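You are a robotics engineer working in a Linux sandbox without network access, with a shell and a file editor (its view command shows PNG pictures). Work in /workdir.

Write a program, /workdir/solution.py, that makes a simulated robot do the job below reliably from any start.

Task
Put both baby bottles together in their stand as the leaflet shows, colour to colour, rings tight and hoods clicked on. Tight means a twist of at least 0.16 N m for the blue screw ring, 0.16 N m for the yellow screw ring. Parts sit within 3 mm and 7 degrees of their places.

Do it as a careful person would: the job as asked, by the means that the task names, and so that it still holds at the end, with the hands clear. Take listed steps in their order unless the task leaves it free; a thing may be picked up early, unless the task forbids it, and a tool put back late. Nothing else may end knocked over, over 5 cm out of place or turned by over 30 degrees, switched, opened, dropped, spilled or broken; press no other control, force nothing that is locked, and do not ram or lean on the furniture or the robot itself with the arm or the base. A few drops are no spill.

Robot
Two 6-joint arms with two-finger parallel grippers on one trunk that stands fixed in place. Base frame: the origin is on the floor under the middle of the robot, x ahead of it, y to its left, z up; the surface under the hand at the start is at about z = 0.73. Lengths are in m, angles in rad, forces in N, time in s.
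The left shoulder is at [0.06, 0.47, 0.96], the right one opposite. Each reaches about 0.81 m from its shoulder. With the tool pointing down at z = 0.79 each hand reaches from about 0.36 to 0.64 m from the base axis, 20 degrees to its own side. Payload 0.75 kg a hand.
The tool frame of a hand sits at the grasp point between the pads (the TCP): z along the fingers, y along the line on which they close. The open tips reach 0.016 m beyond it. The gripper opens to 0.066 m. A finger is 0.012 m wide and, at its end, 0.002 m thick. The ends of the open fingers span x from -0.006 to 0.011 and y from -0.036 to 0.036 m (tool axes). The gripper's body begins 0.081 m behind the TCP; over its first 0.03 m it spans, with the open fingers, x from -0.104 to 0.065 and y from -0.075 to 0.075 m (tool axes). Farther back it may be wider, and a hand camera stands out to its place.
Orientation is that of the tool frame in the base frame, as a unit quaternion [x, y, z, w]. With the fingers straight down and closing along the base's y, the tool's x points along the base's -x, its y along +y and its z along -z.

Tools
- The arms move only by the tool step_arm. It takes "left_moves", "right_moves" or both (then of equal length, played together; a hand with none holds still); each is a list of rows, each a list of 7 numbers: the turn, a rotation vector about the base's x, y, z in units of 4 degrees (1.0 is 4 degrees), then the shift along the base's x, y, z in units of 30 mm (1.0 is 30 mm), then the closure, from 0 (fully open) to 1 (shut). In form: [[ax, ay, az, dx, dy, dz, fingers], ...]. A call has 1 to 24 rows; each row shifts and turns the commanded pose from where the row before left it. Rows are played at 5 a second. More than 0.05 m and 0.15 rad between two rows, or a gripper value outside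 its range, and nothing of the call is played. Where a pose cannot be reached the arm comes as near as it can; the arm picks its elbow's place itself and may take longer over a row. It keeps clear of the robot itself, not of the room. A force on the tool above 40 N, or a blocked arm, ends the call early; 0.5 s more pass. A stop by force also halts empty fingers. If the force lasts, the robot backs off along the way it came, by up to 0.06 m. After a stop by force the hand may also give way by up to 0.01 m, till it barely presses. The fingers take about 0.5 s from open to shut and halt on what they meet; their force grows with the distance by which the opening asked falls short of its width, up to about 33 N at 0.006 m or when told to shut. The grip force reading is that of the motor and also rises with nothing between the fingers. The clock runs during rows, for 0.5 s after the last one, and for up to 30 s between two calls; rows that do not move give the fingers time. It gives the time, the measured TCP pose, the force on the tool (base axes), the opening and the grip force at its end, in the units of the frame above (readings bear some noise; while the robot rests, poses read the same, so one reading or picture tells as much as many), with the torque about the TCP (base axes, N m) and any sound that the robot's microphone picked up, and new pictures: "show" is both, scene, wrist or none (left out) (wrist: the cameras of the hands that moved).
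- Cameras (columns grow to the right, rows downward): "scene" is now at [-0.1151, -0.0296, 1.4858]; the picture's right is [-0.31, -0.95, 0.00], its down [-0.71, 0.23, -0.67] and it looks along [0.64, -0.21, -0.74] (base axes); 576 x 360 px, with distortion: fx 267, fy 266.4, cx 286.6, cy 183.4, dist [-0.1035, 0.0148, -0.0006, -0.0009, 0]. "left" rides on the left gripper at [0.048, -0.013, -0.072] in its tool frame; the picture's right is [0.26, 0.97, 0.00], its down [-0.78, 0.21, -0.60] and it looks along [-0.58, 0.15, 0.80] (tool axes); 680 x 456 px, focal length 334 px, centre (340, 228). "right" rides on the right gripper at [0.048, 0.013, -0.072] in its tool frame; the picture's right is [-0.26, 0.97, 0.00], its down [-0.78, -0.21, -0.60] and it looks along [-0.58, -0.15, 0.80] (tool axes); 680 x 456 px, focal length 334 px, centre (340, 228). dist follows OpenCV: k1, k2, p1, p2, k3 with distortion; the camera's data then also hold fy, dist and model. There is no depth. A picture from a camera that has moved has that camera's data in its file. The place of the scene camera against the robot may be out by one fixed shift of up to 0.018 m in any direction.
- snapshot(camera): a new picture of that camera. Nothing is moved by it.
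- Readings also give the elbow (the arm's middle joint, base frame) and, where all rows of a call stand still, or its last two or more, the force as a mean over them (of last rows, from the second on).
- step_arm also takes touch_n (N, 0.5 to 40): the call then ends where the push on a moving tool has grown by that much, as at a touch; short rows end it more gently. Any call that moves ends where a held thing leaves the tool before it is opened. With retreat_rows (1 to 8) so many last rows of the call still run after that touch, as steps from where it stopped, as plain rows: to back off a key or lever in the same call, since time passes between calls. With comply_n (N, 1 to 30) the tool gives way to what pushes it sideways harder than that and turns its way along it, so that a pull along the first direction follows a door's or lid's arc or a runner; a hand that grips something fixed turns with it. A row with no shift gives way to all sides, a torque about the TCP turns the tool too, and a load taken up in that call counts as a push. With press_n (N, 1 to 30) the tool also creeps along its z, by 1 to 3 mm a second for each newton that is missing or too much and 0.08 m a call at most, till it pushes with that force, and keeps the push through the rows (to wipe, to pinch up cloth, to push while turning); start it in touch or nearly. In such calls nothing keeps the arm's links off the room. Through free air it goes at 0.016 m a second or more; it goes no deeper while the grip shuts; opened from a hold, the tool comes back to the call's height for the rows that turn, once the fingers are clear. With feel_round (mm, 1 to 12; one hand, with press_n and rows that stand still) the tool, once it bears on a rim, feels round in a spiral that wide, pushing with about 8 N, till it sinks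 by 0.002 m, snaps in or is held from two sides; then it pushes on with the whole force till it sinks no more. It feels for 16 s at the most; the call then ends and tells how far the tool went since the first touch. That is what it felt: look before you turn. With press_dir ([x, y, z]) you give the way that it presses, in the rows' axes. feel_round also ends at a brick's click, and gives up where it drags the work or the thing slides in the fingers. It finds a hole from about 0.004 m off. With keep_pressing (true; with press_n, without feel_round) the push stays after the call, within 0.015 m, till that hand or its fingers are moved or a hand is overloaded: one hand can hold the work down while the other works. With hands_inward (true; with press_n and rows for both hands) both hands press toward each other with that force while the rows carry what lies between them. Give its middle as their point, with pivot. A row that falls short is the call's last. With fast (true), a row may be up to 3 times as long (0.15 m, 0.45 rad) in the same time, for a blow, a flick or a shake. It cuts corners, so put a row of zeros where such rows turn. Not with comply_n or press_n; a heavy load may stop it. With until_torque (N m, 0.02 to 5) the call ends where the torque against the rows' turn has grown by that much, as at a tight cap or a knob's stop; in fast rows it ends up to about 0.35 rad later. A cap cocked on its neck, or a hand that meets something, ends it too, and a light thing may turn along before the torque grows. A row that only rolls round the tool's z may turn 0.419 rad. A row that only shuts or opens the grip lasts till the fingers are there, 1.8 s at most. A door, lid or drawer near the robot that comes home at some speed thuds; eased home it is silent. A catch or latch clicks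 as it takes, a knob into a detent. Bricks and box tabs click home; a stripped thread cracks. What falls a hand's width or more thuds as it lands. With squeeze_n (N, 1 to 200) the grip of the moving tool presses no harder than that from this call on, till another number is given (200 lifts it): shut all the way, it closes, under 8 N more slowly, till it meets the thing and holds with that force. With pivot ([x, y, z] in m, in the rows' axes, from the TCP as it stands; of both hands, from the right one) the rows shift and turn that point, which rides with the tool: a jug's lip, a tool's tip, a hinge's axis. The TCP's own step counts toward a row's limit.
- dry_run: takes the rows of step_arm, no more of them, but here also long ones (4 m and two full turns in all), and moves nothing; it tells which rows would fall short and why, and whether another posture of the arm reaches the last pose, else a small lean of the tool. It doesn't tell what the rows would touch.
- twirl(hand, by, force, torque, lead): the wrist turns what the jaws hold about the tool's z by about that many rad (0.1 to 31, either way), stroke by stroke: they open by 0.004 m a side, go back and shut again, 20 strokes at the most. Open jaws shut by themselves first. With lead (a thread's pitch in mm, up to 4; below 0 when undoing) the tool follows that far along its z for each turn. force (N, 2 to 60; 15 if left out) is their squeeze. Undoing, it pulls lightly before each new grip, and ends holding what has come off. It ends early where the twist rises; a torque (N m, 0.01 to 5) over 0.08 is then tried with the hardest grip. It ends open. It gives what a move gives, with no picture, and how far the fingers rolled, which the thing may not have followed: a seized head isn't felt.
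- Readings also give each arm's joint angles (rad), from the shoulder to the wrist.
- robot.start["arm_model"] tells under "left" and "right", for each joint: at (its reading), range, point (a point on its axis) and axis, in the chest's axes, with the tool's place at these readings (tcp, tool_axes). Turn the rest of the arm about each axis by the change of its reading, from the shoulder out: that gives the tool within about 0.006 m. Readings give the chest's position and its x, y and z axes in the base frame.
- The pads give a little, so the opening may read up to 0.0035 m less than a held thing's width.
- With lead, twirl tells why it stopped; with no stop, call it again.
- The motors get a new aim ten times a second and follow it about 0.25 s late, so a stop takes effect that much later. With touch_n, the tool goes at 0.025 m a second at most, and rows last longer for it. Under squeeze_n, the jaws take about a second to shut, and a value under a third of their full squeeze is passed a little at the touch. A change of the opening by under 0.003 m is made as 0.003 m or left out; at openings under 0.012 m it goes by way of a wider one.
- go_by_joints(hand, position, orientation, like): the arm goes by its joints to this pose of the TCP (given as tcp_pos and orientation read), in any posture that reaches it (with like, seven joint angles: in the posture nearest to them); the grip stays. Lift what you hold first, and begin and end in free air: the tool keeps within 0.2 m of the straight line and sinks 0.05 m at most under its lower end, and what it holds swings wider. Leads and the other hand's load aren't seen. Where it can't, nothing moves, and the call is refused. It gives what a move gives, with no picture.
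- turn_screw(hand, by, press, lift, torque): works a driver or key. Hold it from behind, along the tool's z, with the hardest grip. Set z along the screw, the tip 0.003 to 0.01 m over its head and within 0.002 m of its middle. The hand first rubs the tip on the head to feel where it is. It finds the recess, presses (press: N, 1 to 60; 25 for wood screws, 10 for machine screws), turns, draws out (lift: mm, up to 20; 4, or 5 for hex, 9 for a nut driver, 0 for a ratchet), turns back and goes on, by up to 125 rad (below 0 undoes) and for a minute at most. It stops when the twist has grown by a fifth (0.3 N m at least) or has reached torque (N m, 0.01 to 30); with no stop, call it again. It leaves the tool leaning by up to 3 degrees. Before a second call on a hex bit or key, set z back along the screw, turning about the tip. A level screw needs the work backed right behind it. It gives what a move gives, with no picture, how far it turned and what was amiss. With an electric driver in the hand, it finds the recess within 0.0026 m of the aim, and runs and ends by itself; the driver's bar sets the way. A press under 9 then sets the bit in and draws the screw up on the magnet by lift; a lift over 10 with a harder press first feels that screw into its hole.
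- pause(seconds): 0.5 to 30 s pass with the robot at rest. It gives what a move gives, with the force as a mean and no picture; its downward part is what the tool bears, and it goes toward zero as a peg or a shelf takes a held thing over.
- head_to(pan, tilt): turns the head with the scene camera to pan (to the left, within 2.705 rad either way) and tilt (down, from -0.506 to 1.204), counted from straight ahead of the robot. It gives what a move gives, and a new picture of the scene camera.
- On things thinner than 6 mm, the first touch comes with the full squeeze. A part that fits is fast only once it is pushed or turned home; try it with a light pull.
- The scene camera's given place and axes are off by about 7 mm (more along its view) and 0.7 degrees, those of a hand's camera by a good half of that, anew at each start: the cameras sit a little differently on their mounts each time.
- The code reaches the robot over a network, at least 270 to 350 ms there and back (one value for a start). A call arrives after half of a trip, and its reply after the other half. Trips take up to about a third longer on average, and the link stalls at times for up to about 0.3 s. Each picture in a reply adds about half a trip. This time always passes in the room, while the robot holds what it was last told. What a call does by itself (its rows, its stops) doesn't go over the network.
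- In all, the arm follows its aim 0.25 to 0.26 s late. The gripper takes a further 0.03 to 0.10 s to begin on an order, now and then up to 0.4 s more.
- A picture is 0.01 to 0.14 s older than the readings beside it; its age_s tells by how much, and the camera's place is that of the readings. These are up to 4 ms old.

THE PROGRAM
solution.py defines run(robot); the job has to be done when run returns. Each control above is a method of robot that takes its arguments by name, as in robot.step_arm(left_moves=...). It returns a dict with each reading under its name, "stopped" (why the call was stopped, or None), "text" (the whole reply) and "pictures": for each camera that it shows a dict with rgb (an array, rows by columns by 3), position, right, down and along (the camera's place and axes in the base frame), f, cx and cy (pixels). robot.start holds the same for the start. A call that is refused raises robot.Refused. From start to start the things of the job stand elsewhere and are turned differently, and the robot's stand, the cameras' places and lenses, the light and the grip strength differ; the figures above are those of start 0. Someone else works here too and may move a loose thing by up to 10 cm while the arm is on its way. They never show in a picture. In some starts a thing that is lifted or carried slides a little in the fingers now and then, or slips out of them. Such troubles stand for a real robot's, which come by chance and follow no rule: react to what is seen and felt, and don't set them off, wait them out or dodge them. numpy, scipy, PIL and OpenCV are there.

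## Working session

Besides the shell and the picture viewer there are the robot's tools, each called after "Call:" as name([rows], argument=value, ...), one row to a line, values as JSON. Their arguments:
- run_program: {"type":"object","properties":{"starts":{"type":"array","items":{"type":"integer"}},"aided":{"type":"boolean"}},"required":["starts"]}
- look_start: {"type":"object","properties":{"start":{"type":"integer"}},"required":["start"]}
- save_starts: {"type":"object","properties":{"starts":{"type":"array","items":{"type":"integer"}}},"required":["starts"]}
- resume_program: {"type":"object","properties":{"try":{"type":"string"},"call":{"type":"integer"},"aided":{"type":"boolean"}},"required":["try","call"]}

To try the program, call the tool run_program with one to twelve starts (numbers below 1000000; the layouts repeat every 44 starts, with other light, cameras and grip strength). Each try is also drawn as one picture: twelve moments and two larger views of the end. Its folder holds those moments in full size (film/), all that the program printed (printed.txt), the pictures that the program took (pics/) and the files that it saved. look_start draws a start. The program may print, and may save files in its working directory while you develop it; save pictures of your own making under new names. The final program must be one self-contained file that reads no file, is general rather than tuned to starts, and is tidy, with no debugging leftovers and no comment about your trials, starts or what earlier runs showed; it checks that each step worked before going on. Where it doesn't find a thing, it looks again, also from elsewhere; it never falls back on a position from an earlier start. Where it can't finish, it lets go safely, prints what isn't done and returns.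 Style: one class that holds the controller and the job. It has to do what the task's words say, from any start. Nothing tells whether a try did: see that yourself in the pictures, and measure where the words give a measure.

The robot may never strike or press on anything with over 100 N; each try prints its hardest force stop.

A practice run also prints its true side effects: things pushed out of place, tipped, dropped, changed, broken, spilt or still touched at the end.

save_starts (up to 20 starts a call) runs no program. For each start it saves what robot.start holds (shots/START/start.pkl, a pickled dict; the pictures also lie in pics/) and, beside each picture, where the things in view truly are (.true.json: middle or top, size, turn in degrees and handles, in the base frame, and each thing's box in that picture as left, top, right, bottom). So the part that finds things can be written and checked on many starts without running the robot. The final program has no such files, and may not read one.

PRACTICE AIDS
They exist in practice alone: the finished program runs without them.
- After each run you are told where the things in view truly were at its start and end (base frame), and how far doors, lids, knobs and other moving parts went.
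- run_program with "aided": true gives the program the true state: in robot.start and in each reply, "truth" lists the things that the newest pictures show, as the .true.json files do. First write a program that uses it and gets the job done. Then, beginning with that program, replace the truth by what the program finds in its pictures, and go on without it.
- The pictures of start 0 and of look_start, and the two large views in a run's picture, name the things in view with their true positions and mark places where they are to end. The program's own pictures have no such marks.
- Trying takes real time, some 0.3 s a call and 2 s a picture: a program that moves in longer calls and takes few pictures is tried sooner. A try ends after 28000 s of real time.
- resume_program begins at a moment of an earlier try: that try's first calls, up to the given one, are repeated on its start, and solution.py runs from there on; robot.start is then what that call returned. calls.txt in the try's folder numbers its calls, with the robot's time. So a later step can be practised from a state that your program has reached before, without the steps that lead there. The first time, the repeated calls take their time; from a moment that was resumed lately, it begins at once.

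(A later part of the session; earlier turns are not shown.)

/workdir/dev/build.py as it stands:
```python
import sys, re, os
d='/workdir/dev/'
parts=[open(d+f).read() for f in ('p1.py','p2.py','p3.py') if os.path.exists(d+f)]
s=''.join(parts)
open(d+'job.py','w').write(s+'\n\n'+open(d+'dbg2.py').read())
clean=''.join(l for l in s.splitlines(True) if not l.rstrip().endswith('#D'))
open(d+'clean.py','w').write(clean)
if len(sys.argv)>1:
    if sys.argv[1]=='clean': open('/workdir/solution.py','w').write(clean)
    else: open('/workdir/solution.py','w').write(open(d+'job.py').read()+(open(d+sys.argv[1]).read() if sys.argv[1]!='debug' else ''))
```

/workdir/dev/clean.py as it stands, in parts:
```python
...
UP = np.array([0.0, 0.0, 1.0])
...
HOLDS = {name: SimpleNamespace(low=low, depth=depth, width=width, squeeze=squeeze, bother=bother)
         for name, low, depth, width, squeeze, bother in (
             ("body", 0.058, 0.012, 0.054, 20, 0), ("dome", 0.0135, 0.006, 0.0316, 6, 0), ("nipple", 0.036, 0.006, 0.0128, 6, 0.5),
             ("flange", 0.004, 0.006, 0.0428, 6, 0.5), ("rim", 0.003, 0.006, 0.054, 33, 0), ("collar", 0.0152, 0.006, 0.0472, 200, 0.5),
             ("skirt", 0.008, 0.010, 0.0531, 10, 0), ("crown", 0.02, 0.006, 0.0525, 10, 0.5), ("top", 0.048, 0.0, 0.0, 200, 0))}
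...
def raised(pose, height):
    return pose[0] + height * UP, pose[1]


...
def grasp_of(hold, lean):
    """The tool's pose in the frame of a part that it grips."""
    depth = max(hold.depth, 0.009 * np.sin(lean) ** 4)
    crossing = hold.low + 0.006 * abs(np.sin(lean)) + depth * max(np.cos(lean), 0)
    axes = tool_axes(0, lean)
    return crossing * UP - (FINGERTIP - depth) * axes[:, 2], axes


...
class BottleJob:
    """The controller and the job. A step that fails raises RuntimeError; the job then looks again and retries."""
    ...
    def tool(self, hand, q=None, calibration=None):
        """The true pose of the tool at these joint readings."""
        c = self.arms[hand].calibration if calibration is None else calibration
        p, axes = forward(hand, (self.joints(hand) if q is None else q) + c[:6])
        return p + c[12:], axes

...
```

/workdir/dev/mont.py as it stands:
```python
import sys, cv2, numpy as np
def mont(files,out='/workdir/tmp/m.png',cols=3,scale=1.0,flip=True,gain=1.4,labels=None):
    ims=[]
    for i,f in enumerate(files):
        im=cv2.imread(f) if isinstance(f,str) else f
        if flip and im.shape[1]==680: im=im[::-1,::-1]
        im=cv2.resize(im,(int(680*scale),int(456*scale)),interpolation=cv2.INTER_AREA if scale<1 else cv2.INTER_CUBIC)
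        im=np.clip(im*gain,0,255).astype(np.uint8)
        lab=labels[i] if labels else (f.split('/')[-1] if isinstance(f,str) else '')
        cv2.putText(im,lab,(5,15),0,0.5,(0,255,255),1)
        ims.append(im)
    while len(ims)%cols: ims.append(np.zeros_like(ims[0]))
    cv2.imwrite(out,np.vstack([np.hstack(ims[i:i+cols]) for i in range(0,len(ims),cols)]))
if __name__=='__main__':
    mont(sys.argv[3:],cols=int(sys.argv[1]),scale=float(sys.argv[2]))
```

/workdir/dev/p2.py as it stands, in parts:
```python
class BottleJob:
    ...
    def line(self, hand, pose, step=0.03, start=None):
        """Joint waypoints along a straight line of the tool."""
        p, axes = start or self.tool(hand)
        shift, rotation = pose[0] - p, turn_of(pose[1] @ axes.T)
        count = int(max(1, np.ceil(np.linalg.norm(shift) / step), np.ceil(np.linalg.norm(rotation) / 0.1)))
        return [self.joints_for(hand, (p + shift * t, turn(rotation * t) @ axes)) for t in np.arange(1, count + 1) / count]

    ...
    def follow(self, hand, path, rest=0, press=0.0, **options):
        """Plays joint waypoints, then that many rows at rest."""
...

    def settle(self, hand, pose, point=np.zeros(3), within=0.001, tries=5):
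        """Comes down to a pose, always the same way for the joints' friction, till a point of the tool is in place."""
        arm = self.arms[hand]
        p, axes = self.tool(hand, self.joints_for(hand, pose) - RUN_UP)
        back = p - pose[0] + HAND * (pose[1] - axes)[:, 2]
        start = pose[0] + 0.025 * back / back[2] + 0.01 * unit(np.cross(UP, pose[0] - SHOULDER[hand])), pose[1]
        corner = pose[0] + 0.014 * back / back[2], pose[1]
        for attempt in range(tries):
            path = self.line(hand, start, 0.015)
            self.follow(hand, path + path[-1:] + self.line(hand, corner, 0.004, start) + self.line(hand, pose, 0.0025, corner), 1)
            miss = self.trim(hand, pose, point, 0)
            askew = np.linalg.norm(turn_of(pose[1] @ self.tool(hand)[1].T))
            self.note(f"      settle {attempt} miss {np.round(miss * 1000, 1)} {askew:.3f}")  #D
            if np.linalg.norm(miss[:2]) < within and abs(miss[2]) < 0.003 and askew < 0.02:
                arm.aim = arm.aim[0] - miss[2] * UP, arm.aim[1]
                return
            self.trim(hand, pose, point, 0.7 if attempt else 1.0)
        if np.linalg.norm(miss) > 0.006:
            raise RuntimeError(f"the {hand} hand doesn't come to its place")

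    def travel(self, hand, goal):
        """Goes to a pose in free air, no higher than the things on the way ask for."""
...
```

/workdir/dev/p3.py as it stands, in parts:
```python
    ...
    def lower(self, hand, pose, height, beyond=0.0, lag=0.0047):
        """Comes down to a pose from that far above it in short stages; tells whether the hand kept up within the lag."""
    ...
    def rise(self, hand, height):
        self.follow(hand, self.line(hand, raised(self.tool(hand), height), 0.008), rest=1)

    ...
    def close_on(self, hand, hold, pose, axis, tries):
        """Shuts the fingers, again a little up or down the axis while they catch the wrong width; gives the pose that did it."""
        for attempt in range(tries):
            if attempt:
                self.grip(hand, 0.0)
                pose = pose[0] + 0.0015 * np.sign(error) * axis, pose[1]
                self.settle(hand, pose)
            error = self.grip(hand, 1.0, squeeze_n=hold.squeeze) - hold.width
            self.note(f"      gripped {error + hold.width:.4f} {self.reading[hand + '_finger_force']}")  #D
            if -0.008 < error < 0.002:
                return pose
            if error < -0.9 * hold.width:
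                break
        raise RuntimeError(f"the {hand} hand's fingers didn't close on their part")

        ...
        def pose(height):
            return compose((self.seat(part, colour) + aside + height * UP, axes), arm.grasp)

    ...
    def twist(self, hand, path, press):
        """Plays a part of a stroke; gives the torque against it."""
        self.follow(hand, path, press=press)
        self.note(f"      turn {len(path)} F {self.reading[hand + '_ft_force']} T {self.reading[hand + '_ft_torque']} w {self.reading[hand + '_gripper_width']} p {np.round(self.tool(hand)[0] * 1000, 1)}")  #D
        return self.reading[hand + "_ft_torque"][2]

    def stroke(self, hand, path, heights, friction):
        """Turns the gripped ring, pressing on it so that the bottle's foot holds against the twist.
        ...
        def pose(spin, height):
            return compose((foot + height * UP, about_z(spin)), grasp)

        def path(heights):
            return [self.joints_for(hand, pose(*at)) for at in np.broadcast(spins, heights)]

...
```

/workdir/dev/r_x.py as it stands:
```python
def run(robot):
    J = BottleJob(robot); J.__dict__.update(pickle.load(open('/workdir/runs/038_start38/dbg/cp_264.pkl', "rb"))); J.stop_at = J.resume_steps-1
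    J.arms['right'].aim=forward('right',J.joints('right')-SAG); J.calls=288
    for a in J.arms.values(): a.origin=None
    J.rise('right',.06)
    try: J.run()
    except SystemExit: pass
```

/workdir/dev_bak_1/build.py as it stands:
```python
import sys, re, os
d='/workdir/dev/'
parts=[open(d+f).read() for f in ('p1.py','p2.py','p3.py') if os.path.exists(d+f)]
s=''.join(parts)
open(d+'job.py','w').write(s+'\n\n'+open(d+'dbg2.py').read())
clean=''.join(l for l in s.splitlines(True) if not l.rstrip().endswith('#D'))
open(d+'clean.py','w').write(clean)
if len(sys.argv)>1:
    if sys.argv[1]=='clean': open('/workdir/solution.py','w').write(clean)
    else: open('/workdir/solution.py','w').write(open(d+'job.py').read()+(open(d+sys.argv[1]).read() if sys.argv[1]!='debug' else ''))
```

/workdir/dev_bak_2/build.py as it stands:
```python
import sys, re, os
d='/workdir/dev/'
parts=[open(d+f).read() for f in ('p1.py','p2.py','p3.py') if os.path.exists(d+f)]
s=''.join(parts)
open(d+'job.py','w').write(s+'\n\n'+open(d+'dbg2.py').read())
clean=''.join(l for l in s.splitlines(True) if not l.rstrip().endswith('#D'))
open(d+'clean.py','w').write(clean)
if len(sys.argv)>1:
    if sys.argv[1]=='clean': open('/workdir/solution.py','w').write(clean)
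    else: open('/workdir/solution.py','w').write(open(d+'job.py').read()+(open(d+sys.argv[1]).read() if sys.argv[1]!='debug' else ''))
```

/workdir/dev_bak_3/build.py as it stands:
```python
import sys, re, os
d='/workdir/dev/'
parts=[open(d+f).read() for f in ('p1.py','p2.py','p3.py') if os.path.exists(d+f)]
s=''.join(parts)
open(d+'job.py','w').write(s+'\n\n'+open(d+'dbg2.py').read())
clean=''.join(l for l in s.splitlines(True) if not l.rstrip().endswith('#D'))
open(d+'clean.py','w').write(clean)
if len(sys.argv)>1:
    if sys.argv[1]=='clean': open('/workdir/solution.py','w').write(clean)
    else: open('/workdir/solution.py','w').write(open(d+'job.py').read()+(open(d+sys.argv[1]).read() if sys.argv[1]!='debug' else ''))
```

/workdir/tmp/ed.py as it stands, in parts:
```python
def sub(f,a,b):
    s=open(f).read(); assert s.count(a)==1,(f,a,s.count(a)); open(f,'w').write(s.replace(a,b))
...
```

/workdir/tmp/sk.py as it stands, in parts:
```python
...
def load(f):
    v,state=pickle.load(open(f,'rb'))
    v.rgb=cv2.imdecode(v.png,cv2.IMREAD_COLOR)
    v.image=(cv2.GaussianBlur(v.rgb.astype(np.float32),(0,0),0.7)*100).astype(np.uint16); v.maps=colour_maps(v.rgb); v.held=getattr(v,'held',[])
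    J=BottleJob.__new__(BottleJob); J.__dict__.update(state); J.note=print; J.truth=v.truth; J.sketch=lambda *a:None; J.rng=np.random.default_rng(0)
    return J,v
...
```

```bash
cd /workdir; diff dev_bak_3/p3.py dev/p3.py; diff dev_bak_3/p1.py dev/p1.py; diff dev_bak_3/p2.py dev/p2.py; cat dev/dbg2.py; cat tmp/ed.py; cat tmp/tr.sh
```

```text
82a83,87
>     def held_grip(self, hand):
>         """The grip that a hand has; fingers that came lower than planned are no reason to reject a place."""
>         arm = self.arms[hand]
>         return hand, raised(arm.grasp, max(0, arm.taken_at - arm.grasp[0][2])), arm.hold
> 
135c140
<             grips.append((holder, self.arms[holder].grasp, self.arms[holder].hold))
---
>             grips.append(self.held_grip(holder))
161c166
<                 grasp = grasp_of(HOLDS["collar"], lean)
---
>                 grasp = grasp_of(HOLDS["rim"], lean)
268c273
<         arm.load, arm.hold, arm.taken_at = part, hold, grasp[0][2]
---
>         arm.load, arm.hold, arm.taken_at, arm.origin = part, hold, grasp[0][2], (part.p, part.R)
288,289c293,295
<         """Sets the held part down on the nearest good spot, by feel."""
<         arm, choices = self.arms[hand], []
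---
>         """Sets the held part down by feel, on the nearest good spot or else where it came from."""
>         arm = self.arms[hand]
>         choices = [(99, arm.origin)]
291c297
<             (cost,), (frame,) = self.efforts([(hand, arm.grasp, arm.hold)], spot, self.others(arm.load))
---
>             (cost,), (frame,) = self.efforts([self.held_grip(hand)], spot, self.others(arm.load))
293,295c299
<         cost, frame = min(choices, key=lambda choice: choice[0], default=(np.inf, None))
<         if cost == np.inf:
<             raise RuntimeError(f"there is no room for the {arm.load.name}")
---
>         frame = min(choices, key=lambda choice: choice[0])[1]
448a453
>         self.make_way_for(hand)
451,453c456,458
<         self.travel(hand, pose(spins[0], height + 0.05))
<         self.settle(hand, pose(spins[0], height + 0.026), within=0.004)
<         friction = np.mean([self.twist(hand, path(height + 0.026)[i:i + 2], 0.0) for i in (1, 3, 5)])
---
>         self.travel(hand, pose(spins[0], height + 0.06))
>         self.settle(hand, pose(spins[0], height + 0.035), within=0.004)
>         friction = np.mean([self.twist(hand, path(height + 0.035)[i:i + 2], 0.0) for i in (1, 3, 5)])
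455c460
<             self.follow(hand, path(height + 0.026)[last::-1])
---
>             self.follow(hand, path(height + 0.035)[last::-1])
460,461c465,468
<             self.settle(hand, pose(spins[0], height), within=0.0012)
<             offset = self.close_on(hand, HOLDS["collar"], pose(spins[0], height), UP, 4)[0][2] - pose(spins[0], height)[0][2]
---
>             self.settle(hand, pose(spins[0], height + 0.013), within=0.0012)
>             if not self.lower(hand, pose(spins[0], height), 0.013, lag=0.007):
>                 raise RuntimeError(f"the {hand} hand met something over the {colour} ring")
>             self.close_on(hand, HOLDS["rim"], pose(spins[0], height), UP, 1)
463c470
<             last, tight = self.stroke(hand, path(heights + offset), heights, friction)
---
>             last, tight = self.stroke(hand, path(heights), heights, friction)
467c474
<             self.rise(hand, 0.055 if tight else 0.02)
---
>             self.rise(hand, 0.065 if tight else 0.03)
481a489
>         self.make_way_for(hand)
517c525
<         for failures in range(6):
---
>         for failures in range(8):
39c39
<              ("flange", 0.004, 0.006, 0.0428, 6, 0.5), ("rim", 0.003, 0.006, 0.054, 30, 0), ("collar", 0.0152, 0.006, 0.0472, 200, 0.5),
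---
>              ("flange", 0.004, 0.006, 0.0428, 6, 0.5), ("rim", 0.003, 0.006, 0.054, 33, 0), ("collar", 0.0152, 0.006, 0.0472, 200, 0.5),
144c144
< def inverse(hand, p, axes):
---
> def inverse(hand, p, axes, reach=UPPER_ARM + FOREARM - 1e-4):
146c146
<     d = np.clip(np.linalg.norm(wrist), 0.05, UPPER_ARM + FOREARM - 0.003)
---
>     d = np.clip(np.linalg.norm(wrist), 0.05, reach)
7c7,8
<                                            closure=0.0, load=None, grasp=None, hold=None, taken_at=0.0) for hand in SHOULDER}
---
>                                            closure=0.0, load=None, grasp=None, hold=None, taken_at=0.0, origin=None)
>                      for hand in SHOULDER}
35c36
<         return inverse(hand, pose[0] - c[12:], pose[1]) - c[:6]
---
>         return inverse(hand, pose[0] - c[12:], pose[1], REACH + 0.006) - c[:6]
import pickle, time, os, copy
np.set_printoptions(linewidth=200, suppress=True, legacy="1.25")
TRUE_NAME={'bottle':'baby bottle','ring':'screw ring','hood':'bottle hood','teat':'bottle teat','stand':'bottle stand','board':'draining board'}
def _note(self, text):
    with open("notes.txt", "a") as f: print(text, file=f)
    if text.startswith("=="): self.fails = 0
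    if text.startswith("  !!"):
        self.fails = getattr(self, "fails", 0) + 1
        if self.fails >= 4: raise SystemExit
def _log(self, hand):
    self.calls = getattr(self, "calls", 0) + 1
    r = self.reading
    if "out of reach" in r["text"]: self.note("   ! " + r["text"][:400])
    if r["stopped"] or "heard" in r["text"]:
        self.note(f"   ! t={r['t']} call {self.calls} {r['stopped']} {[l for l in r['text'].splitlines() if l.startswith('heard')]}")
def _keep(self, view, rgb):
    if view.hand is None: self.calls = getattr(self, "calls", 0) + 1
    view.png = cv2.imencode(".png", rgb, [cv2.IMWRITE_PNG_COMPRESSION, 1])[1]
    view.truth = self.reading.get("truth"); view.t = self.reading.get("t"); view.call = self.calls
    self.truth = view.truth
def _slim(v): return SimpleNamespace(**{k: x for k, x in vars(v).items() if k not in ("image", "maps")})
def _dump_survey(self, scene, views):
    pickle.dump((_slim(scene), [_slim(v) for v in views]), open("survey.pkl", "wb"))
    if getattr(self, "only_survey", False): raise SystemExit
def _true(self, kind, colour, p):
    c = [x for x in self.truth or [] if x['name'].endswith(TRUE_NAME[kind]) and (kind in ('teat','stand','board') or x['name'].startswith(colour))]
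    return min(c, key=lambda x: np.linalg.norm(np.array(x['centre']) - p)) if c else None
def _true_offset(self, part, colour):
    a = _true(self, part.kind, part.colour, middle_of(part))
    b = _true(self, 'stand' if part.kind == 'bottle' else 'bottle', colour, part.p)
    if not (a and b): return ''
    at = about_z(np.radians(b['yaw'] + 90)) @ SOCKET_AT[colour] if part.kind == 'bottle' else 0
    return f"TRUE d {np.round((np.array(a['centre']) - b['centre'] - at)[:2] * 1000, 1)} z {a['foot_top_z'][0]} tilt {a['tilt']} mine z {part.p[2]:.4f}"
def _true_ring(self, colour):
    a, b, s = _true(self, 'ring', colour, 0), _true(self, 'bottle', colour, 0), _true(self, 'stand', colour, 0)
    return f"TRUE z {a['foot_top_z'][0]} rel {(a['yaw'] - b['yaw']) % 360:.0f} bottle {b['yaw']} {b['centre']} stand yaw {s and s['yaw']}" if a and b else ''
def _sketch(self, view, tag, part=None):
    os.makedirs("dbg", exist_ok=True)
    state = {k: v for k, v in vars(self).items() if k in ("things", "arms", "stand", "stacks", "loose", "board")}
    pickle.dump((_slim(view), state), open(f"dbg/{view.call:04d}_{tag}.pkl", "wb"))
def _checkpoint(self, steps):
    if hasattr(self, "resume_steps"):
        del steps[:len(steps) - self.__dict__.pop("resume_steps")]
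    self.calls = getattr(self, "calls", 0)
    self.note(f"== {steps[0][0]}  call {self.calls} t={self.reading['t']} cpu {time.process_time():.0f}")
    os.makedirs("dbg", exist_ok=True)
    pickle.dump({k: v for k, v in vars(self).items() if k not in ("robot", "reading")} | {"resume_steps": len(steps)}, open(f"dbg/cp_{self.calls}.pkl", "wb"))
    if len(steps) <= getattr(self, "stop_at", 0): raise SystemExit
for _n in ("note", "log", "keep", "dump_survey", "true_offset", "true_ring", "sketch", "checkpoint"):
    setattr(BottleJob, _n, globals()["_" + _n])
def resume(robot, path, stop_at=0):
    J = BottleJob(robot); J.__dict__.update(pickle.load(open(path, "rb"))); J.stop_at = stop_at
    try: J.run()
    except SystemExit: pass
def run(robot):
    try: BottleJob(robot).run()
    except SystemExit: print("debug stop")
def sub(f,a,b):
    s=open(f).read(); assert s.count(a)==1,(f,a,s.count(a)); open(f,'w').write(s.replace(a,b))
def between(f,a,b,new):
    s=open(f).read(); assert s.count(a)==1,(f,a,s.count(a)); i=s.index(a); j=s.index(b,i); open(f,'w').write(s[:i]+new+s[j:])
p1,p2,p3='/workdir/dev/p1.py','/workdir/dev/p2.py','/workdir/dev/p3.py'
#!/bin/bash
# usage: tr.sh RUN [lines before] [extra exclusion]
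grep -v "guess\|confirm \|turn [0-9]${3}" runs/$1/notes.txt | cut -c1-180 | awk -v n=${2:-10} '/!!/{for(i=NR-n;i<NR;i++) if(i>last) print a[i]; print; print "-----"; last=NR} {a[NR]=$0}'
```

```bash
cd /workdir; ls runs | tail -30; grep -n "gripped\|height\|stroke\|!!" runs/038_start38/notes.txt | sed -n 1,90p
```

```text
033_start1
033_start13
033_start2
034_start0
034_start13
034_start20
034_start3
034_start30
034_start41
034_start5
034_start7
035_start0
035_start13
035_start41
035_start5
036_start13
037_start0
037_start20
037_start41
037_start7
038_start21
038_start27
038_start34
038_start38
038_start42
038_start9
039_start38
040_start38
041_start9
042_start38
71:      gripped 0.0376 5.4
73:      gripped 0.0276 5.1
101:      gripped 0.0524 17.1
142:      gripped 0.0522 18.8
180:      gripped 0.0387 4.4
183:      gripped 0.0284 3.9
220:      gripped 0.0277 8.9
253:      gripped 0.0537 29.5
290:   stroke right lean 0.40 spins 1.34 0.26
292:   ring 0.86 height 107.0 -> 106.5 TRUE z 0.855 rel 352 bottle 136.0 [0.502, -0.011, 0.804] stand yaw -90.0
298:   height 106.5 off [-0.2 -0.5  0.2] TRUE z 0.855 rel 352 bottle 136.0 [0.502, -0.011, 0.804] stand yaw -90.0
300:      gripped 0.0467 28.8
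303:   height 106.0 off [ 0.2 -0.9  0.9] TRUE z 0.854 rel 290 bottle 137.0 [0.503, -0.011, 0.804] stand yaw -90.0
306:  !! the right arm stopped short: stopped in row 1 (right hand): the held thing left the tool; the commanded pose is now the measured one t=757.7 calls=289
313:   stroke left lean 0.50 spins -0.12 -1.47
315:   ring 0.77 height 106.0 -> 105.6 TRUE z 0.854 rel 278 bottle 136.0 [0.511, 0.009, 0.804] stand yaw -92.0
321:   height 105.6 off [-0.2 -0.3 -0.4] TRUE z 0.854 rel 278 bottle 136.0 [0.511, 0.009, 0.804] stand yaw -92.0
324:      gripped 0.0000 22.1
325:  !! the left hand's fingers didn't close on their part t=819.7 calls=314
332:   stroke left lean 0.60 spins -0.23 -1.31
334:   ring 0.86 height 105.6 -> 105.7 TRUE z 0.854 rel 266 bottle 151.0 [0.542, 0.001, 0.804] stand yaw -102.0
342:   height 105.7 off [-0.4  0.1 -0. ] TRUE z 0.854 rel 266 bottle 151.0 [0.542, 0.001, 0.804] stand yaw -102.0
345:      gripped 0.0529 29.2
348:      gripped 0.0463 29.1
351:   height 105.2 off [-1.1  0.7 -0.4] TRUE z 0.854 rel 202 bottle 151.0 [0.541, 0.001, 0.804] stand yaw -102.0
353:      gripped 0.0530 29.2
358:      gripped 0.0530 29.3
360:      gripped 0.0461 28.6
363:   height 104.7 off [-1.5 -0.1  0.2] TRUE z 0.853 rel 142 bottle 144.0 [0.541, 0.001, 0.804] stand yaw -102.0
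365:      gripped 0.0465 28.8
368:   height 104.1 off [-1.3 -0.6  0.3] TRUE z 0.853 rel 79 bottle 143.0 [0.542, 0.0, 0.804] stand yaw -102.0
371:      gripped 0.0469 28.8
374:   height 103.6 off [-1.6 -1.8  0.2] TRUE z 0.852 rel 17 bottle 142.0 [0.541, -0.001, 0.804] stand yaw -103.0
378:      gripped 0.0529 28.9
380:      gripped 0.0461 29.1
383:   height 103.1 off [ 0.2 -1.5 -0.3] TRUE z 0.852 rel 317 bottle 147.0 [0.543, -0.001, 0.804] stand yaw -103.0
385:      gripped 0.0530 28.6
390:      gripped 0.0462 29.0
393:   height 102.6 off [ 0.1 -1.8 -0.8] TRUE z 0.851 rel 256 bottle 143.0 [0.542, -0.001, 0.804] stand yaw -103.0
397:      gripped 0.0000 22.8
398:  !! the left hand's fingers didn't close on their part t=1093.1 calls=419
405:   stroke left lean 0.70 spins -0.35 -1.16
407:   ring 0.79 height 102.6 -> 102.3 TRUE z 0.851 rel 270 bottle 164.0 [0.566, -0.007, 0.804] stand yaw -109.0
413:   height 102.3 off [ 0.3 -0.   0.1] TRUE z 0.851 rel 270 bottle 164.0 [0.567, -0.007, 0.804] stand yaw -109.0
417:      gripped 0.0530 29.5
423:      gripped 0.0529 29.3
428:      gripped 0.0528 29.3
431:      gripped 0.0462 29.4
434:   height 101.9 off [-0.6 -0.9 -0.1] TRUE z 0.851 rel 225 bottle 160.0 [0.566, -0.008, 0.804] stand yaw -109.0
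436:      gripped 0.0530 29.3
438:      gripped 0.0528 29.0
441:      gripped 0.0461 29.3
444:   height 101.6 off [-0.3 -0.   0. ] TRUE z 0.851 rel 179 bottle 159.0 [0.566, -0.007, 0.804] stand yaw -109.0
449:      gripped 0.0528 29.0
451:      gripped 0.0527 28.7
453:      gripped 0.0462 29.2
458:   height 101.2 off [-1.3  0.3  0. ] TRUE z 0.85 rel 131 bottle 162.0 [0.565, -0.006, 0.804] stand yaw -109.0
462:      gripped 0.0528 27.9
466:      gripped 0.0527 28.6
469:      gripped 0.0463 29.0
474:   height 100.8 off [-1.2  0.4 -0.2] TRUE z 0.85 rel 85 bottle 162.0 [0.565, -0.007, 0.804] stand yaw -109.0
479:      gripped 0.0527 29.5
481:      gripped 0.0527 29.4
483:      gripped 0.0527 28.5
485:      gripped 0.0462 29.1
490:   height 100.5 off [-2.  -0.2 -0.2] TRUE z 0.849 rel 38 bottle 165.0 [0.564, -0.007, 0.804] stand yaw -109.0
493:      gripped 0.0528 29.1
496:      gripped 0.0527 29.0
500:      gripped 0.0527 29.2
503:      gripped 0.0458 28.9
508:   height 100.5 off [-1.2 -1.1 -0.1] TRUE z 0.849 rel 349 bottle 169.0 [0.565, -0.008, 0.804] stand yaw -109.0
512:      gripped 0.0530 28.8
515:      gripped 0.0530 29.0
517:      gripped 0.0527 28.7
519:      gripped 0.0459 29.1
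524:   ring 0.89 height 100.5 -> 101.6 TRUE z 0.849 rel 349 bottle 125.0 [0.564, -0.008, 0.804] stand yaw -111.0
542:  !! the right arm stopped short: out of reach t=1545.1 calls=597
555:      gripped 0.0538 29.0
579:   stroke right lean 0.20 spins 1.73 -0.43
581:   ring 0.82 height 107.0 -> 106.8 TRUE z 0.855 rel 122 bottle -34.0 [0.525, -0.11, 0.804] stand yaw -111.0
587:   height 106.8 off [-0.1 -0.6 -0.1] TRUE z 0.855 rel 122 bottle -34.0 [0.525, -0.11, 0.804] stand yaw -111.0
590:      gripped 0.0469 29.2
593:   height 105.8 off [-0.1 -1.   0. ] TRUE z 0.854 rel 0 bottle -35.0 [0.525, -0.111, 0.804] stand yaw -111.0
595:      gripped 0.0461 29.5
598:   height 104.7 off [ 1.2 -1.7  0.4] TRUE z 0.853 rel 239 bottle -39.0 [0.527, -0.111, 0.804] stand yaw -110.0
600:      gripped 0.0469 28.5
603:   height 103.7 off [ 1.3 -0.7  0. ] TRUE z 0.852 rel 116 bottle -39.0 [0.527, -0.11, 0.804] stand yaw -110.0
605:      gripped 0.0461 29.1
608:   height 102.7 off [ 0.8 -1.5  0.3] TRUE z 0.851 rel 354 bottle -41.0 [0.527, -0.111, 0.804] stand yaw -110.0
610:      gripped 0.0469 29.3
```

```bash
cd /workdir; cat > tmp/coll.py <<'E'
import re,glob,sys
import numpy as np
for f in sorted(glob.glob('runs/03[3-8]_*/notes.txt')):
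    on=False; out=[]; cur=None
    for l in open(f):
        if l.startswith('=='): on='tighten' in l
        if not on: continue
        m=re.match(r'\s+stroke (\w+) lean ([\d.]+)',l)
        if m: cur=[m[1],m[2],[]]; out.append(cur); continue
        if cur is None: continue
        m=re.match(r'\s+height ([\d.]+) off.*TRUE z ([\d.]+)',l)
        if m: cur[2].append([float(m[1])-(float(m[2])-0.748)*1000,'',None]); continue
        m=re.match(r'\s+settle \d miss \[\s*(\S+)\s+(\S+)\s+(\S+?)\s*\]',l)
        if m and cur[2]: z=float(m[3])
        m=re.match(r'\s+gripped ([\d.]+)',l)
        if m and cur[2]:
            w=float(m[1]); cur[2][-1][1]+=('R' if w>0.049 else 'c' if w>0.04 else 'X')+f'{z:+.0f}'
    for h,lean,s in out:
        print(f[5:16],h,lean,f'dh {np.mean([x[0] for x in s]):.1f}' if s else '',' '.join(x[1] for x in s))
E
python3 tmp/coll.py
```

```text
033_start0/ right 0.00  
033_start0/ right 0.00  
033_start1/ left 0.20  
033_start1/ right 0.00  
033_start13 right 0.00  
033_start13 right 0.00  
033_start2/ left 0.10  
033_start2/ right 0.00  
035_start5/ left 0.10 dh -0.1 c-1 c-0 c-1 R+1c-0 c-1 c-0 R-0c-0 R+0c-1
035_start5/ right 0.00 dh 0.2 c+0 R-0c+0 c-0 R+1c+1 c-1
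037_start0/ right 0.00 dh -0.2 c-2 c-0 c-0 c-0 c+0
037_start0/ right 0.00 dh 0.4 c-1 R+2c-2 R+1c-1 c-1 R+2c-0
037_start20 right 0.10 dh -0.2 c+1 c+0 c-2 c-0 R+2c-3 R+2c-0
037_start20 right 0.00 dh 0.3 c-1 c-0 c+1 c+1 c-1
037_start41 right 0.00 dh 0.0 c-1 c-0 c-0 R+1c-0 R+1c-0
037_start41 right 0.00 dh 0.1 R+0c-1 R+1c+0 c+0 c+0 R+1c+0
037_start7/ left 0.20 dh -0.4 c+2 c+0 R+2c-2 c+0 c-3 R+0c-1 c-1
037_start7/ right 0.00 dh 0.4 c-1 c-1 c-3 c+0 R+1c-1
037_start7/ right 0.00 dh 0.6 c-1
038_start21 left 0.10 dh -0.1 R+2R+3c-2 R+0c+1 R+3c-1 c-1 c-0 c+0
038_start27 left 0.20 dh -0.8 c-2 R+0c-0 c-0 c-1 c-1 c+1 c-1
038_start27 right 0.00 dh 0.0 c-2 c-1 c+0 c+1 R+1R+1X-3c-0
038_start34 right 0.00 dh 0.3 c-0 c-0 c+0 c+0 c-1
038_start34 right 0.00 dh 0.3 c-0 c+0 c+0 c-0 c+1
038_start38 right 0.40 dh -0.2 c-1 
038_start38 left 0.50 dh -0.4 X+0
038_start38 left 0.60 dh -0.6 R+1c-1 R+2R+2c+0 c-3 c-2 R+0c-2 R-0c-2 X-0
038_start38 left 0.70 dh -0.9 R+1R+1R+1c-1 R+1R+1c-2 R+0R+1c-0 R-0R+0c-1 R-0R+1R+2c+0 R-1R+1R+1c-1 R+2R+0R+2c-0
038_start38 right 0.20 dh -0.3 c-1 c+0 c-1 c-1 c-0 c-1 R+2c-2
038_start42 left 0.00 dh -0.2 c-0 c-0 c-0 c-0 c-0
038_start42 right 0.00 dh 0.2 c+1 c-0 R+2c-0 c+0 R+2c-0
038_start9/ left 0.30 dh -0.3 c-1 c-1 c+1 c-3 c+0 c-1 c-1 c-0 c+1 c-1
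038_start9/ right 0.20 dh 0.3 c-1 c-2 c+0 c+2 c-2 c-0 c-1
```

```bash
cd /workdir; cp -r dev dev_bak_4; cat > tmp/e1.py <<'E'
import sys; sys.path.insert(0,'/workdir/tmp')
from ed import *
sub(p1,'("collar", 0.0152, 0.006, 0.0472, 200, 0.5)','("collar", 0.0175, 0.006, 0.0472, 200, 0.5)')
sub(p3,'grasp = grasp_of(HOLDS["rim"], lean)','grasp = raised(grasp_of(HOLDS["collar"], lean), 0.005 * lean ** 2)')
sub(p3,'''        self.travel(hand, pose(spins[0], height + 0.06))
        self.settle(hand, pose(spins[0], height + 0.035), within=0.004)
        friction = np.mean([self.twist(hand, path(height + 0.035)[i:i + 2], 0.0) for i in (1, 3, 5)])
''','''        self.travel(hand, pose(spins[0], height + 0.05))
        self.settle(hand, pose(spins[0], height + 0.024), within=0.004)
        friction = np.mean([self.twist(hand, path(height + 0.024)[i:i + 2], 0.0) for i in (1, 3, 5)])
''')
sub(p3,'self.follow(hand, path(height + 0.035)[last::-1])','self.follow(hand, path(height + 0.024)[last::-1])')
sub(p3,'''            self.settle(hand, pose(spins[0], height + 0.013), within=0.0012)
            if not self.lower(hand, pose(spins[0], height), 0.013, lag=0.007):
                raise RuntimeError(f"the {hand} hand met something over the {colour} ring")
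            self.close_on(hand, HOLDS["rim"], pose(spins[0], height), UP, 1)
''','''            self.settle(hand, pose(spins[0], height), within=0.0012, level=0.0016)
            self.close_on(hand, HOLDS["collar"], pose(spins[0], height), UP, 3)
''')
sub(p3,'last, tight = self.stroke(hand, path(heights), heights, friction)','last, tight = self.stroke(hand, path(heights - 0.002), heights, friction)')
sub(p3,'self.rise(hand, 0.065 if tight else 0.03)','self.rise(hand, 0.055 if tight else 0.02)')
sub(p3,'''                pose = pose[0] + 0.0015 * np.sign(error) * axis, pose[1]
                self.settle(hand, pose)
''','''                pose = pose[0] + 0.0025 * np.sign(error) * axis, pose[1]
                self.settle(hand, pose, level=0.0016)
''')
sub(p3,'''"""Shuts the fingers, again a little up or down the axis while they catch the wrong width; gives the pose that did it."""''','''"""Shuts the fingers, again a little up or down the axis while they catch the wrong width."""''')
sub(p3,'''                return pose
            if error < -0.9''','''                return
            if error < -0.9''')
sub(p2,'within=0.001, tries=5):','within=0.001, level=0.003):')
sub(p2,'for attempt in range(tries):\n            path = self.line(hand, start, 0.015)','for attempt in range(5):\n            path = self.line(hand, start, 0.015)')
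sub(p2,'abs(miss[2]) < 0.003 and askew','abs(miss[2]) < level and askew')
E
python3 tmp/e1.py; grep -n "tries=" dev/p2.py dev/p3.py; python3 dev/build.py r_x.py; ls runs/038_start38/dbg/cp_*; ls runs/038_start9/dbg/cp_*
```

```text
runs/038_start38/dbg/cp_0.pkl
runs/038_start38/dbg/cp_114.pkl
runs/038_start38/dbg/cp_149.pkl
runs/038_start38/dbg/cp_186.pkl
runs/038_start38/dbg/cp_226.pkl
runs/038_start38/dbg/cp_264.pkl
runs/038_start38/dbg/cp_45.pkl
runs/038_start38/dbg/cp_591.pkl
runs/038_start38/dbg/cp_629.pkl
runs/038_start38/dbg/cp_711.pkl
runs/038_start38/dbg/cp_754.pkl
runs/038_start38/dbg/cp_771.pkl
runs/038_start38/dbg/cp_821.pkl
runs/038_start9/dbg/cp_0.pkl
runs/038_start9/dbg/cp_127.pkl
runs/038_start9/dbg/cp_215.pkl
runs/038_start9/dbg/cp_261.pkl
runs/038_start9/dbg/cp_351.pkl
runs/038_start9/dbg/cp_45.pkl
runs/038_start9/dbg/cp_469.pkl
runs/038_start9/dbg/cp_582.pkl
runs/038_start9/dbg/cp_661.pkl
runs/038_start9/dbg/cp_695.pkl
runs/038_start9/dbg/cp_711.pkl
runs/038_start9/dbg/cp_839.pkl
runs/038_start9/dbg/cp_90.pkl
```

Call:
resume_program(try="038_start38", call=288, aided=true)

```text
start 38: the program ran to its end; ended at 1214 s after 197 calls; force stops 0; side effects: none; picture: runs/043_start38/film.png
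truly, at the start (base frame, m): blue baby bottle middle [0.57, 0.171, 0.796], turned 149.0 degrees; bottle teat middle [0.599, -0.067, 0.764], turned 82.0 degrees; yellow baby bottle middle [0.532, -0.236, 0.796], turned -15.0 degrees; bottle teat middle [0.413, -0.361, 0.76], turned 82.0 degrees; blue screw ring middle [0.362, -0.119, 0.75], turned 82.0 degrees; blue bottle hood middle [0.367, 0.15, 0.764], turned 88.0 degrees; yellow screw ring middle [0.448, 0.089, 0.75], turned 118.0 degrees; yellow bottle hood middle [0.53, -0.359, 0.761], turned 66.0 degrees; green draining board middle [0.47, -0.065, 0.735], turned -90.0 degrees; bottle stand middle [0.5, -0.065, 0.759], turned -90.0 degrees
truly, at the end (base frame, m): blue baby bottle middle [0.536, -0.021, 0.804], turned 101.0 degrees; bottle teat middle [0.536, -0.02, 0.878], turned 33.0 degrees; yellow baby bottle middle [0.516, -0.127, 0.804], turned -26.0 degrees; bottle teat middle [0.516, -0.127, 0.878], turned 176.0 degrees; blue screw ring middle [0.536, -0.021, 0.859], turned -38.0 degrees; blue bottle hood middle [0.367, 0.15, 0.764], turned 88.0 degrees; yellow screw ring middle [0.448, 0.089, 0.75], turned 118.0 degrees; yellow bottle hood middle [0.53, -0.359, 0.76], turned 66.0 degrees; bottle stand middle [0.526, -0.074, 0.759], turned -101.0 degrees; green draining board middle [0.47, -0.065, 0.735], turned -90.0 degrees; bottle leaflet middle [0.781, -0.099, 0.863], turned -103.0 degrees
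Trouble: the right hand's fingers didn't close on their part
Trouble: the left hand's fingers didn't close on their part
```

```bash
cd /workdir; grep -v "guess\|confirm " runs/043_start38/notes.txt | cut -c1-200 | head -150
```

```text
== tighten the blue ring  call 289 t=758.7 cpu 0
   stroke right lean 0.40 spins 1.34 0.26
      stand 0.83 True moved [2.6 0.3 0.2] yaw -0.6
   ring 0.83 height 107.0 -> 105.8 TRUE z 0.854 rel 290 bottle 137.0 [0.503, -0.011, 0.804] stand yaw -90.0
      settle 0 miss [1.  0.6 1.9] 0.012
      turn 2 F [10.5, 9.4, -0.4] T [-0.05, 0.04, 0.05] w 0.0656 p [505.2 -20.3 900.6]
      turn 2 F [10.6, 9.8, 0.3] T [-0.08, 0.07, 0.08] w 0.0656 p [503.4 -19.1 900.6]
      turn 2 F [-4.4, -6.0, -2.4] T [0.04, -0.05, 0.07] w 0.0656 p [501.8 -20.6 905.3]
      stand 0.92 True moved [-0.2 -1.   1.1] yaw -0.3
   height 105.8 off [-0.7 -1.3  1.3] TRUE z 0.854 rel 290 bottle 137.0 [0.503, -0.011, 0.804] stand yaw -90.0
      settle 0 miss [-0.6 -0.2 -3.3] 0.005
      settle 1 miss [ 0.5 -0.5 -2. ] 0.003
      settle 2 miss [ 0.5 -0.2 -0.4] 0.003
      gripped 0.0467 29.3
      turn 12 F [-5.0, -6.3, 21.7] T [0.1, -0.15, 0.15] w 0.0469 p [499.1 -17.1 888. ]
      stand 0.87 True moved [-1.1 -0.3 -0.4] yaw -1.3
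   height 105.3 off [-0.9 -1.5  0.9] TRUE z 0.854 rel 230 bottle 136.0 [0.503, -0.012, 0.804] stand yaw -90.0
      settle 0 miss [ 0.3 -0.2  2. ] 0.003
      settle 1 miss [-0.3 -0.2 -2.6] 0.007
      settle 2 miss [ 0.4 -0.4 -1.9] 0.007
      settle 3 miss [1.2 1.4 4. ] 0.012
      settle 4 miss [-0.5 -1.4 -4. ] 0.011
      gripped 0.0460 28.7
      turn 12 F [-5.8, -7.2, 22.8] T [0.1, -0.13, 0.15] w 0.0462 p [500.5 -17.2 890.9]
      stand 0.88 True moved [ 1.6  0.7 -0.3] yaw 0.3
   height 104.7 off [-0.8 -0.8  0.6] TRUE z 0.853 rel 170 bottle 134.0 [0.503, -0.011, 0.804] stand yaw -90.0
      settle 0 miss [ 0.3 -0.3  0.9] 0.008
      gripped 0.0463 28.7
      turn 12 F [-5.1, -7.6, 22.7] T [0.18, -0.06, 0.14] w 0.0462 p [498.6 -15.7 887.1]
      stand 0.85 True moved [1.1 0.2 0.2] yaw 0.6
   height 104.2 off [ 0.1 -0.6  0.8] TRUE z 0.853 rel 108 bottle 133.0 [0.503, -0.011, 0.804] stand yaw -90.0
      settle 0 miss [-0.3  0.   1.3] 0.011
      gripped 0.0466 29.2
      turn 12 F [-4.5, -5.8, 21.2] T [0.29, -0.18, 0.14] w 0.0465 p [498.8 -16.2 886.8]
      stand 0.87 True moved [-1.6 -0.2 -0.6] yaw -0.5
   height 103.7 off [-0.3 -0.7  0.1] TRUE z 0.852 rel 47 bottle 131.0 [0.503, -0.011, 0.804] stand yaw -90.0
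      settle 0 miss [-0.5  0.  -1.2] 0.011
      gripped 0.0467 28.7
      turn 12 F [-5.3, -6.5, 22.5] T [0.21, -0.1, 0.17] w 0.0469 p [500.2 -16.5 886. ]
      stand 0.86 True moved [-0.1 -0.3 -0.3] yaw -0.8
   height 103.2 off [-0.1 -1.  -0.2] TRUE z 0.852 rel 347 bottle 129.0 [0.503, -0.011, 0.804] stand yaw -91.0
      settle 0 miss [-0.2 -0.6 -0.9] 0.007
      gripped 0.0465 28.9
      turn 12 F [-4.8, -6.4, 22.0] T [0.23, -0.13, 0.16] w 0.0465 p [500.  -17.3 885.7]
      stand 0.85 True moved [ 0.4 -0.2 -0. ] yaw -1.1
   height 102.7 off [ 0.5 -1.2 -0.2] TRUE z 0.851 rel 288 bottle 128.0 [0.504, -0.012, 0.804] stand yaw -91.0
      settle 0 miss [-0.8 -0.7 -0.1] 0.011
      gripped 0.0463 28.7
      turn 12 F [-4.4, -6.2, 21.8] T [0.25, -0.26, 0.17] w 0.0463 p [500.7 -16.9 885.1]
      stand 0.88 True moved [-0.5  0.2 -0.1] yaw -0.7
   height 102.2 off [-0.2 -1.  -0.3] TRUE z 0.851 rel 226 bottle 124.0 [0.503, -0.011, 0.804] stand yaw -91.0
      settle 0 miss [-0.3 -1.1 -0. ] 0.014
      gripped 0.0464 28.9
      turn 12 F [-6.1, -8.2, 26.3] T [0.24, -0.16, 0.19] w 0.0463 p [500.2 -16.9 884.7]
      stand 0.83 True moved [ 0.8 -0.3  0.5] yaw -0.4
   height 101.7 off [ 0.1 -1.3  0.2] TRUE z 0.85 rel 164 bottle 123.0 [0.503, -0.011, 0.804] stand yaw -91.0
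      settle 0 miss [-0.5 -1.3 -1. ] 0.012
      settle 1 miss [-0.1  0.3  1.1] 0.012
      gripped 0.0467 28.6
      turn 6 F [11.4, 11.4, 33.8] T [0.14, 0.28, 0.14] w 0.0467 p [501.6 -18.9 883.8]
      turn 3 F [5.8, 7.7, 30.9] T [0.15, 0.02, 0.14] w 0.0467 p [499.8 -17.6 883.8]
      turn 3 F [-6.6, -8.9, 27.0] T [0.23, -0.17, 0.17] w 0.0467 p [497.6 -17.1 884. ]
      stand 0.85 True moved [-0.3  0.3  0. ] yaw -1.5
   height 101.1 off [ 1.  -1.2  0.3] TRUE z 0.85 rel 103 bottle 123.0 [0.504, -0.011, 0.804] stand yaw -91.0
      settle 0 miss [-0.5  0.3 -0.1] 0.014
      gripped 0.0467 29.0
      turn 4 F [6.3, 8.9, 31.1] T [0.13, 0.25, -0.04] w 0.0467 p [502.9 -19.3 883.7]
      turn 3 F [7.7, 8.0, 33.3] T [0.11, 0.13, 0.11] w 0.0467 p [501.9 -18.2 883.1]
      turn 3 F [-5.7, -7.1, 28.0] T [0.3, -0.2, 0.16] w 0.0467 p [498.6 -18.1 883.6]
      turn 2 F [-7.3, -8.6, 27.8] T [0.26, -0.09, 0.17] w 0.0467 p [498.4 -17.  883.2]
      stand 0.84 True moved [1.7 0.6 0. ] yaw -0.1
   height 100.6 off [ 1.2 -0.5  0.3] TRUE z 0.849 rel 41 bottle 123.0 [0.504, -0.011, 0.804] stand yaw -91.0
      settle 0 miss [-0.7 -0.6  1.3] 0.014
      gripped 0.0463 29.1
      turn 4 F [0.2, 2.8, 29.7] T [0.29, -0.03, -0.05] w 0.0464 p [503.3 -20.2 883.3]
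      turn 3 F [10.3, 11.7, 34.2] T [-0.03, 0.31, 0.11] w 0.0463 p [501.9 -18.8 883. ]
      turn 3 F [-5.9, -6.7, 28.2] T [0.38, -0.25, 0.17] w 0.0463 p [499.3 -18.1 883. ]
      turn 2 F [-6.2, -8.9, 27.8] T [0.29, -0.13, 0.17] w 0.0463 p [498.4 -17.  882.9]
      stand 0.86 True moved [0.7 0.5 0. ] yaw -0.9
   height 100.5 off [2.5 0.  0.4] TRUE z 0.849 rel 338 bottle 124.0 [0.506, -0.01, 0.804] stand yaw -92.0
      settle 0 miss [-0.2 -0.4  0.6] 0.018
      gripped 0.0463 28.9
      turn 4 F [-0.7, 1.1, 29.7] T [0.24, -0.04, -0.1] w 0.0463 p [504.5 -19.  882.7]
      turn 3 F [11.6, 12.4, 32.5] T [0.02, 0.38, 0.12] w 0.0463 p [502.5 -18.4 882.3]
      turn 3 F [-4.8, -6.9, 26.8] T [0.33, -0.18, 0.2] w 0.0462 p [499.7 -18.5 882.9]
      turn 2 F [-5.0, -7.8, 25.5] T [0.4, -0.18, 0.17] w 0.0462 p [499.  -17.  882.7]
      stand 0.87 True moved [ 1.  -0.6  0.1] yaw -1.7
   height 100.5 off [ 4.2 -0.6  0.5] TRUE z 0.849 rel 278 bottle 120.0 [0.508, -0.011, 0.804] stand yaw -92.0
      settle 0 miss [-0.8 -1.5 -1.1] 0.018
      settle 1 miss [-0.1 -0.2 -1.5] 0.001
      gripped 0.0000 23.1
  !! the right hand's fingers didn't close on their part t=1051.5 calls=421
      stand 0.78 True moved [ 5.3 13.3 -1.8] yaw -3.2
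      stand 0.84 True moved [-1.5 -0.2  0.7] yaw -3.2
   stroke left lean 0.50 spins -0.26 -1.34
      stand 0.85 True moved [-0.2 -0.3 -0. ] yaw -3.1
   ring 0.82 height 100.5 -> 99.8 TRUE z 0.849 rel 278 bottle 120.0 [0.513, 0.002, 0.804] stand yaw -93.0
      settle 0 miss [-0.6 -1.3  1.8] 0.008
      turn 2 F [8.1, -11.3, -0.6] T [0.04, 0.04, 0.07] w 0.066 p [508.9  -0.2 894.3]
      turn 2 F [6.3, -7.5, -0.8] T [0.0, -0.04, 0.05] w 0.066 p [509.    1.3 894.2]
      turn 2 F [-7.2, 6.3, -1.6] T [0.01, -0.02, 0.08] w 0.066 p [509.4   3.4 903.5]
      stand 0.86 True moved [ 0.7  0.4 -0.5] yaw -3.3
   height 99.8 off [ 0.8  0.4 -0.6] TRUE z 0.849 rel 278 bottle 120.0 [0.513, 0.002, 0.804] stand yaw -93.0
      settle 0 miss [-1.6  0.3 -5.7] 0.008
      settle 1 miss [ 1.  -0.8  0.1] 0.008
      settle 2 miss [0.1 0.2 3.2] 0.007
      settle 3 miss [ 1.5 -0.4  1. ] 0.010
      settle 4 miss [-0.5  0.8 -3.1] 0.006
      gripped 0.0000 22.0
  !! the left hand's fingers didn't close on their part t=1130.1 calls=450
      stand 0.83 True moved [ 16.4 -21.4  -0.2] yaw -10.7
      stand 0.83 True moved [-0.5  0.3  0.1] yaw -10.7
   stroke left lean 0.70 spins -0.26 -1.34
      stand 0.86 True moved [-0.  -0.2  0.3] yaw -10.4
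   ring 0.79 height 99.8 -> 99.6 TRUE z 0.849 rel 278 bottle 105.0 [0.536, -0.02, 0.804] stand yaw -101.0
      settle 0 miss [ 0.1  0.6 -0.7] 0.006
      turn 2 F [9.2, -10.1, -1.9] T [0.04, 0.02, 0.08] w 0.066 p [530.1 -20.3 889.7]
      turn 2 F [4.7, -4.9, -2.2] T [-0.06, -0.05, 0.03] w 0.066 p [530.5 -18.2 887.9]
      turn 2 F [-7.8, 7.8, 0.1] T [-0.01, 0.0, 0.05] w 0.066 p [531.2 -17.1 902. ]
      stand 0.81 True moved [ 0.6 -0.1 -0. ] yaw -11.1
   height 99.6 off [ 1.2 -0.1 -0.2] TRUE z 0.849 rel 278 bottle 105.0 [0.536, -0.02, 0.804] stand yaw -101.0
      settle 0 miss [-0.1 -0.   1. ] 0.004
      gripped 0.0467 29.1
      turn 4 F [4.5, -2.1, 31.3] T [0.14, -0.44, -0.18] w 0.0467 p [530.3 -19.4 882.1]
      turn 3 F [12.8, -14.1, 31.0] T [0.2, -0.18, 0.13] w 0.0467 p [529.9 -16.8 882. ]
      turn 3 F [-5.6, 5.6, 27.8] T [-0.27, -0.45, 0.25] w 0.0467 p [530.3 -12.7 882.6]
      turn 2 F [-9.0, 5.8, 29.7] T [-0.22, -0.21, 0.28] w 0.0467 p [532.1 -13.1 882.3]
      stand 0.90 True moved [-2.2 -0.5  0.3] yaw -10.6
   ring 0.86 height 100.5 -> 100.9 TRUE z 0.849 rel 221 bottle 101.0 [0.536, -0.021, 0.804] stand yaw -101.0
== put the ring for the yellow socket in place  call 485 t=1214.1 cpu 7
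```

```bash
cd /workdir; wc -l runs/043_start38/calls.txt; head -3 runs/043_start38/calls.txt | cut -c1-200; grep -n "squeeze" runs/043_start38/calls.txt | cut -c1-200 | tail -8; ls runs/043_start38/dbg | tail -30 | tr '\n' ' '; cat tmp/sk.py
```

```text
485 runs/043_start38/calls.txt
1 4.7 s step_arm
2 9.4 s step_arm
3 10.8 s head_to
0295_stand.pkl 0297_stand.pkl 0304_stand.pkl 0314_stand.pkl 0326_stand.pkl 0334_stand.pkl 0342_stand.pkl 0350_stand.pkl 0358_stand.pkl 0366_stand.pkl 0374_stand.pkl 0385_stand.pkl 0396_stand.pkl 0407_stand.pkl 0418_stand.pkl 0426_stand.pkl 0428_stand.pkl 0432_stand.pkl 0435_stand.pkl 0437_stand.pkl 0444_stand.pkl 0455_stand.pkl 0458_stand.pkl 0463_stand.pkl 0466_stand.pkl 0468_stand.pkl 0475_stand.pkl 0485_stand.pkl cp_289.pkl cp_485.pkl import sys; sys.path.insert(0,'dev')
from job import *
from mont import mont
import glob
def load(f):
    v,state=pickle.load(open(f,'rb'))
    v.rgb=cv2.imdecode(v.png,cv2.IMREAD_COLOR)
    v.image=(cv2.GaussianBlur(v.rgb.astype(np.float32),(0,0),0.7)*100).astype(np.uint16); v.maps=colour_maps(v.rgb); v.held=getattr(v,'held',[])
    J=BottleJob.__new__(BottleJob); J.__dict__.update(state); J.note=print; J.truth=v.truth; J.sketch=lambda *a:None; J.rng=np.random.default_rng(0)
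    return J,v
def draw(v,things,s=1,gain=1.3,only=None):
    im=np.clip(cv2.resize(v.rgb[...,::-1],None,fx=s,fy=s,interpolation=cv2.INTER_CUBIC)*gain,0,255).astype(np.uint8)
    for t in only or things:
        l=outline(v,t,things)
        for p,k in zip((l.pixels+.5)*s-.5,l.edge): cv2.circle(im,tuple(np.round(p*8).astype(int)),8,[(0,0,255),(0,255,0),(255,0,255)][k],-1,shift=3)
    return im
def files(run,calls):
    return [f for f in sorted(glob.glob(f'runs/{run}/dbg/0*.pkl')) if int(f.split('/')[-1][:4]) in calls]
if __name__=='__main__':
    fs=files(sys.argv[1],eval(sys.argv[2])); ims=[]
    for f in fs:
        J,v=load(f); ims.append(draw(v,J.things))
    cols=int(sys.argv[3]) if len(sys.argv)>3 else 2
    mont(ims,cols=cols,scale=float(sys.argv[4]) if len(sys.argv)>4 else 1.0,gain=1.0,labels=[f.split('/')[-1] for f in fs])
```

```bash
cd /workdir; cat > dev/r_y.py <<'E'
def run(robot):
    J = BottleJob(robot); J.__dict__.update(pickle.load(open('/workdir/runs/043_start38/dbg/0418_stand.pkl', "rb"))[1]); J.calls=420
    def show(tag):
        r=J.reading; p,R=J.tool('right')
        t=[(x['name'][-8:],x['centre'],x['tilt'],x['yaw']) for x in r.get('truth') or [] if ('blue' in x['name'] and 'hood' not in x['name']) or 'stand' in x['name']]
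        print(tag,np.round(p*1000,1),np.round(R[:,2],3),r['right_ft_force'],r['right_gripper_width'],r['right_finger_force'],t)
    J.reading=robot.step_arm(right_moves=[[0]*7],show='both'); show(0)
    for c in (.2,.25,.3,.35,.4,.5,.7):
        J.reading=robot.step_arm(right_moves=[[0]*6+[c]]*2,show='both'); show(c)
E
python3 dev/build.py r_y.py
```

```text
(no output)
```

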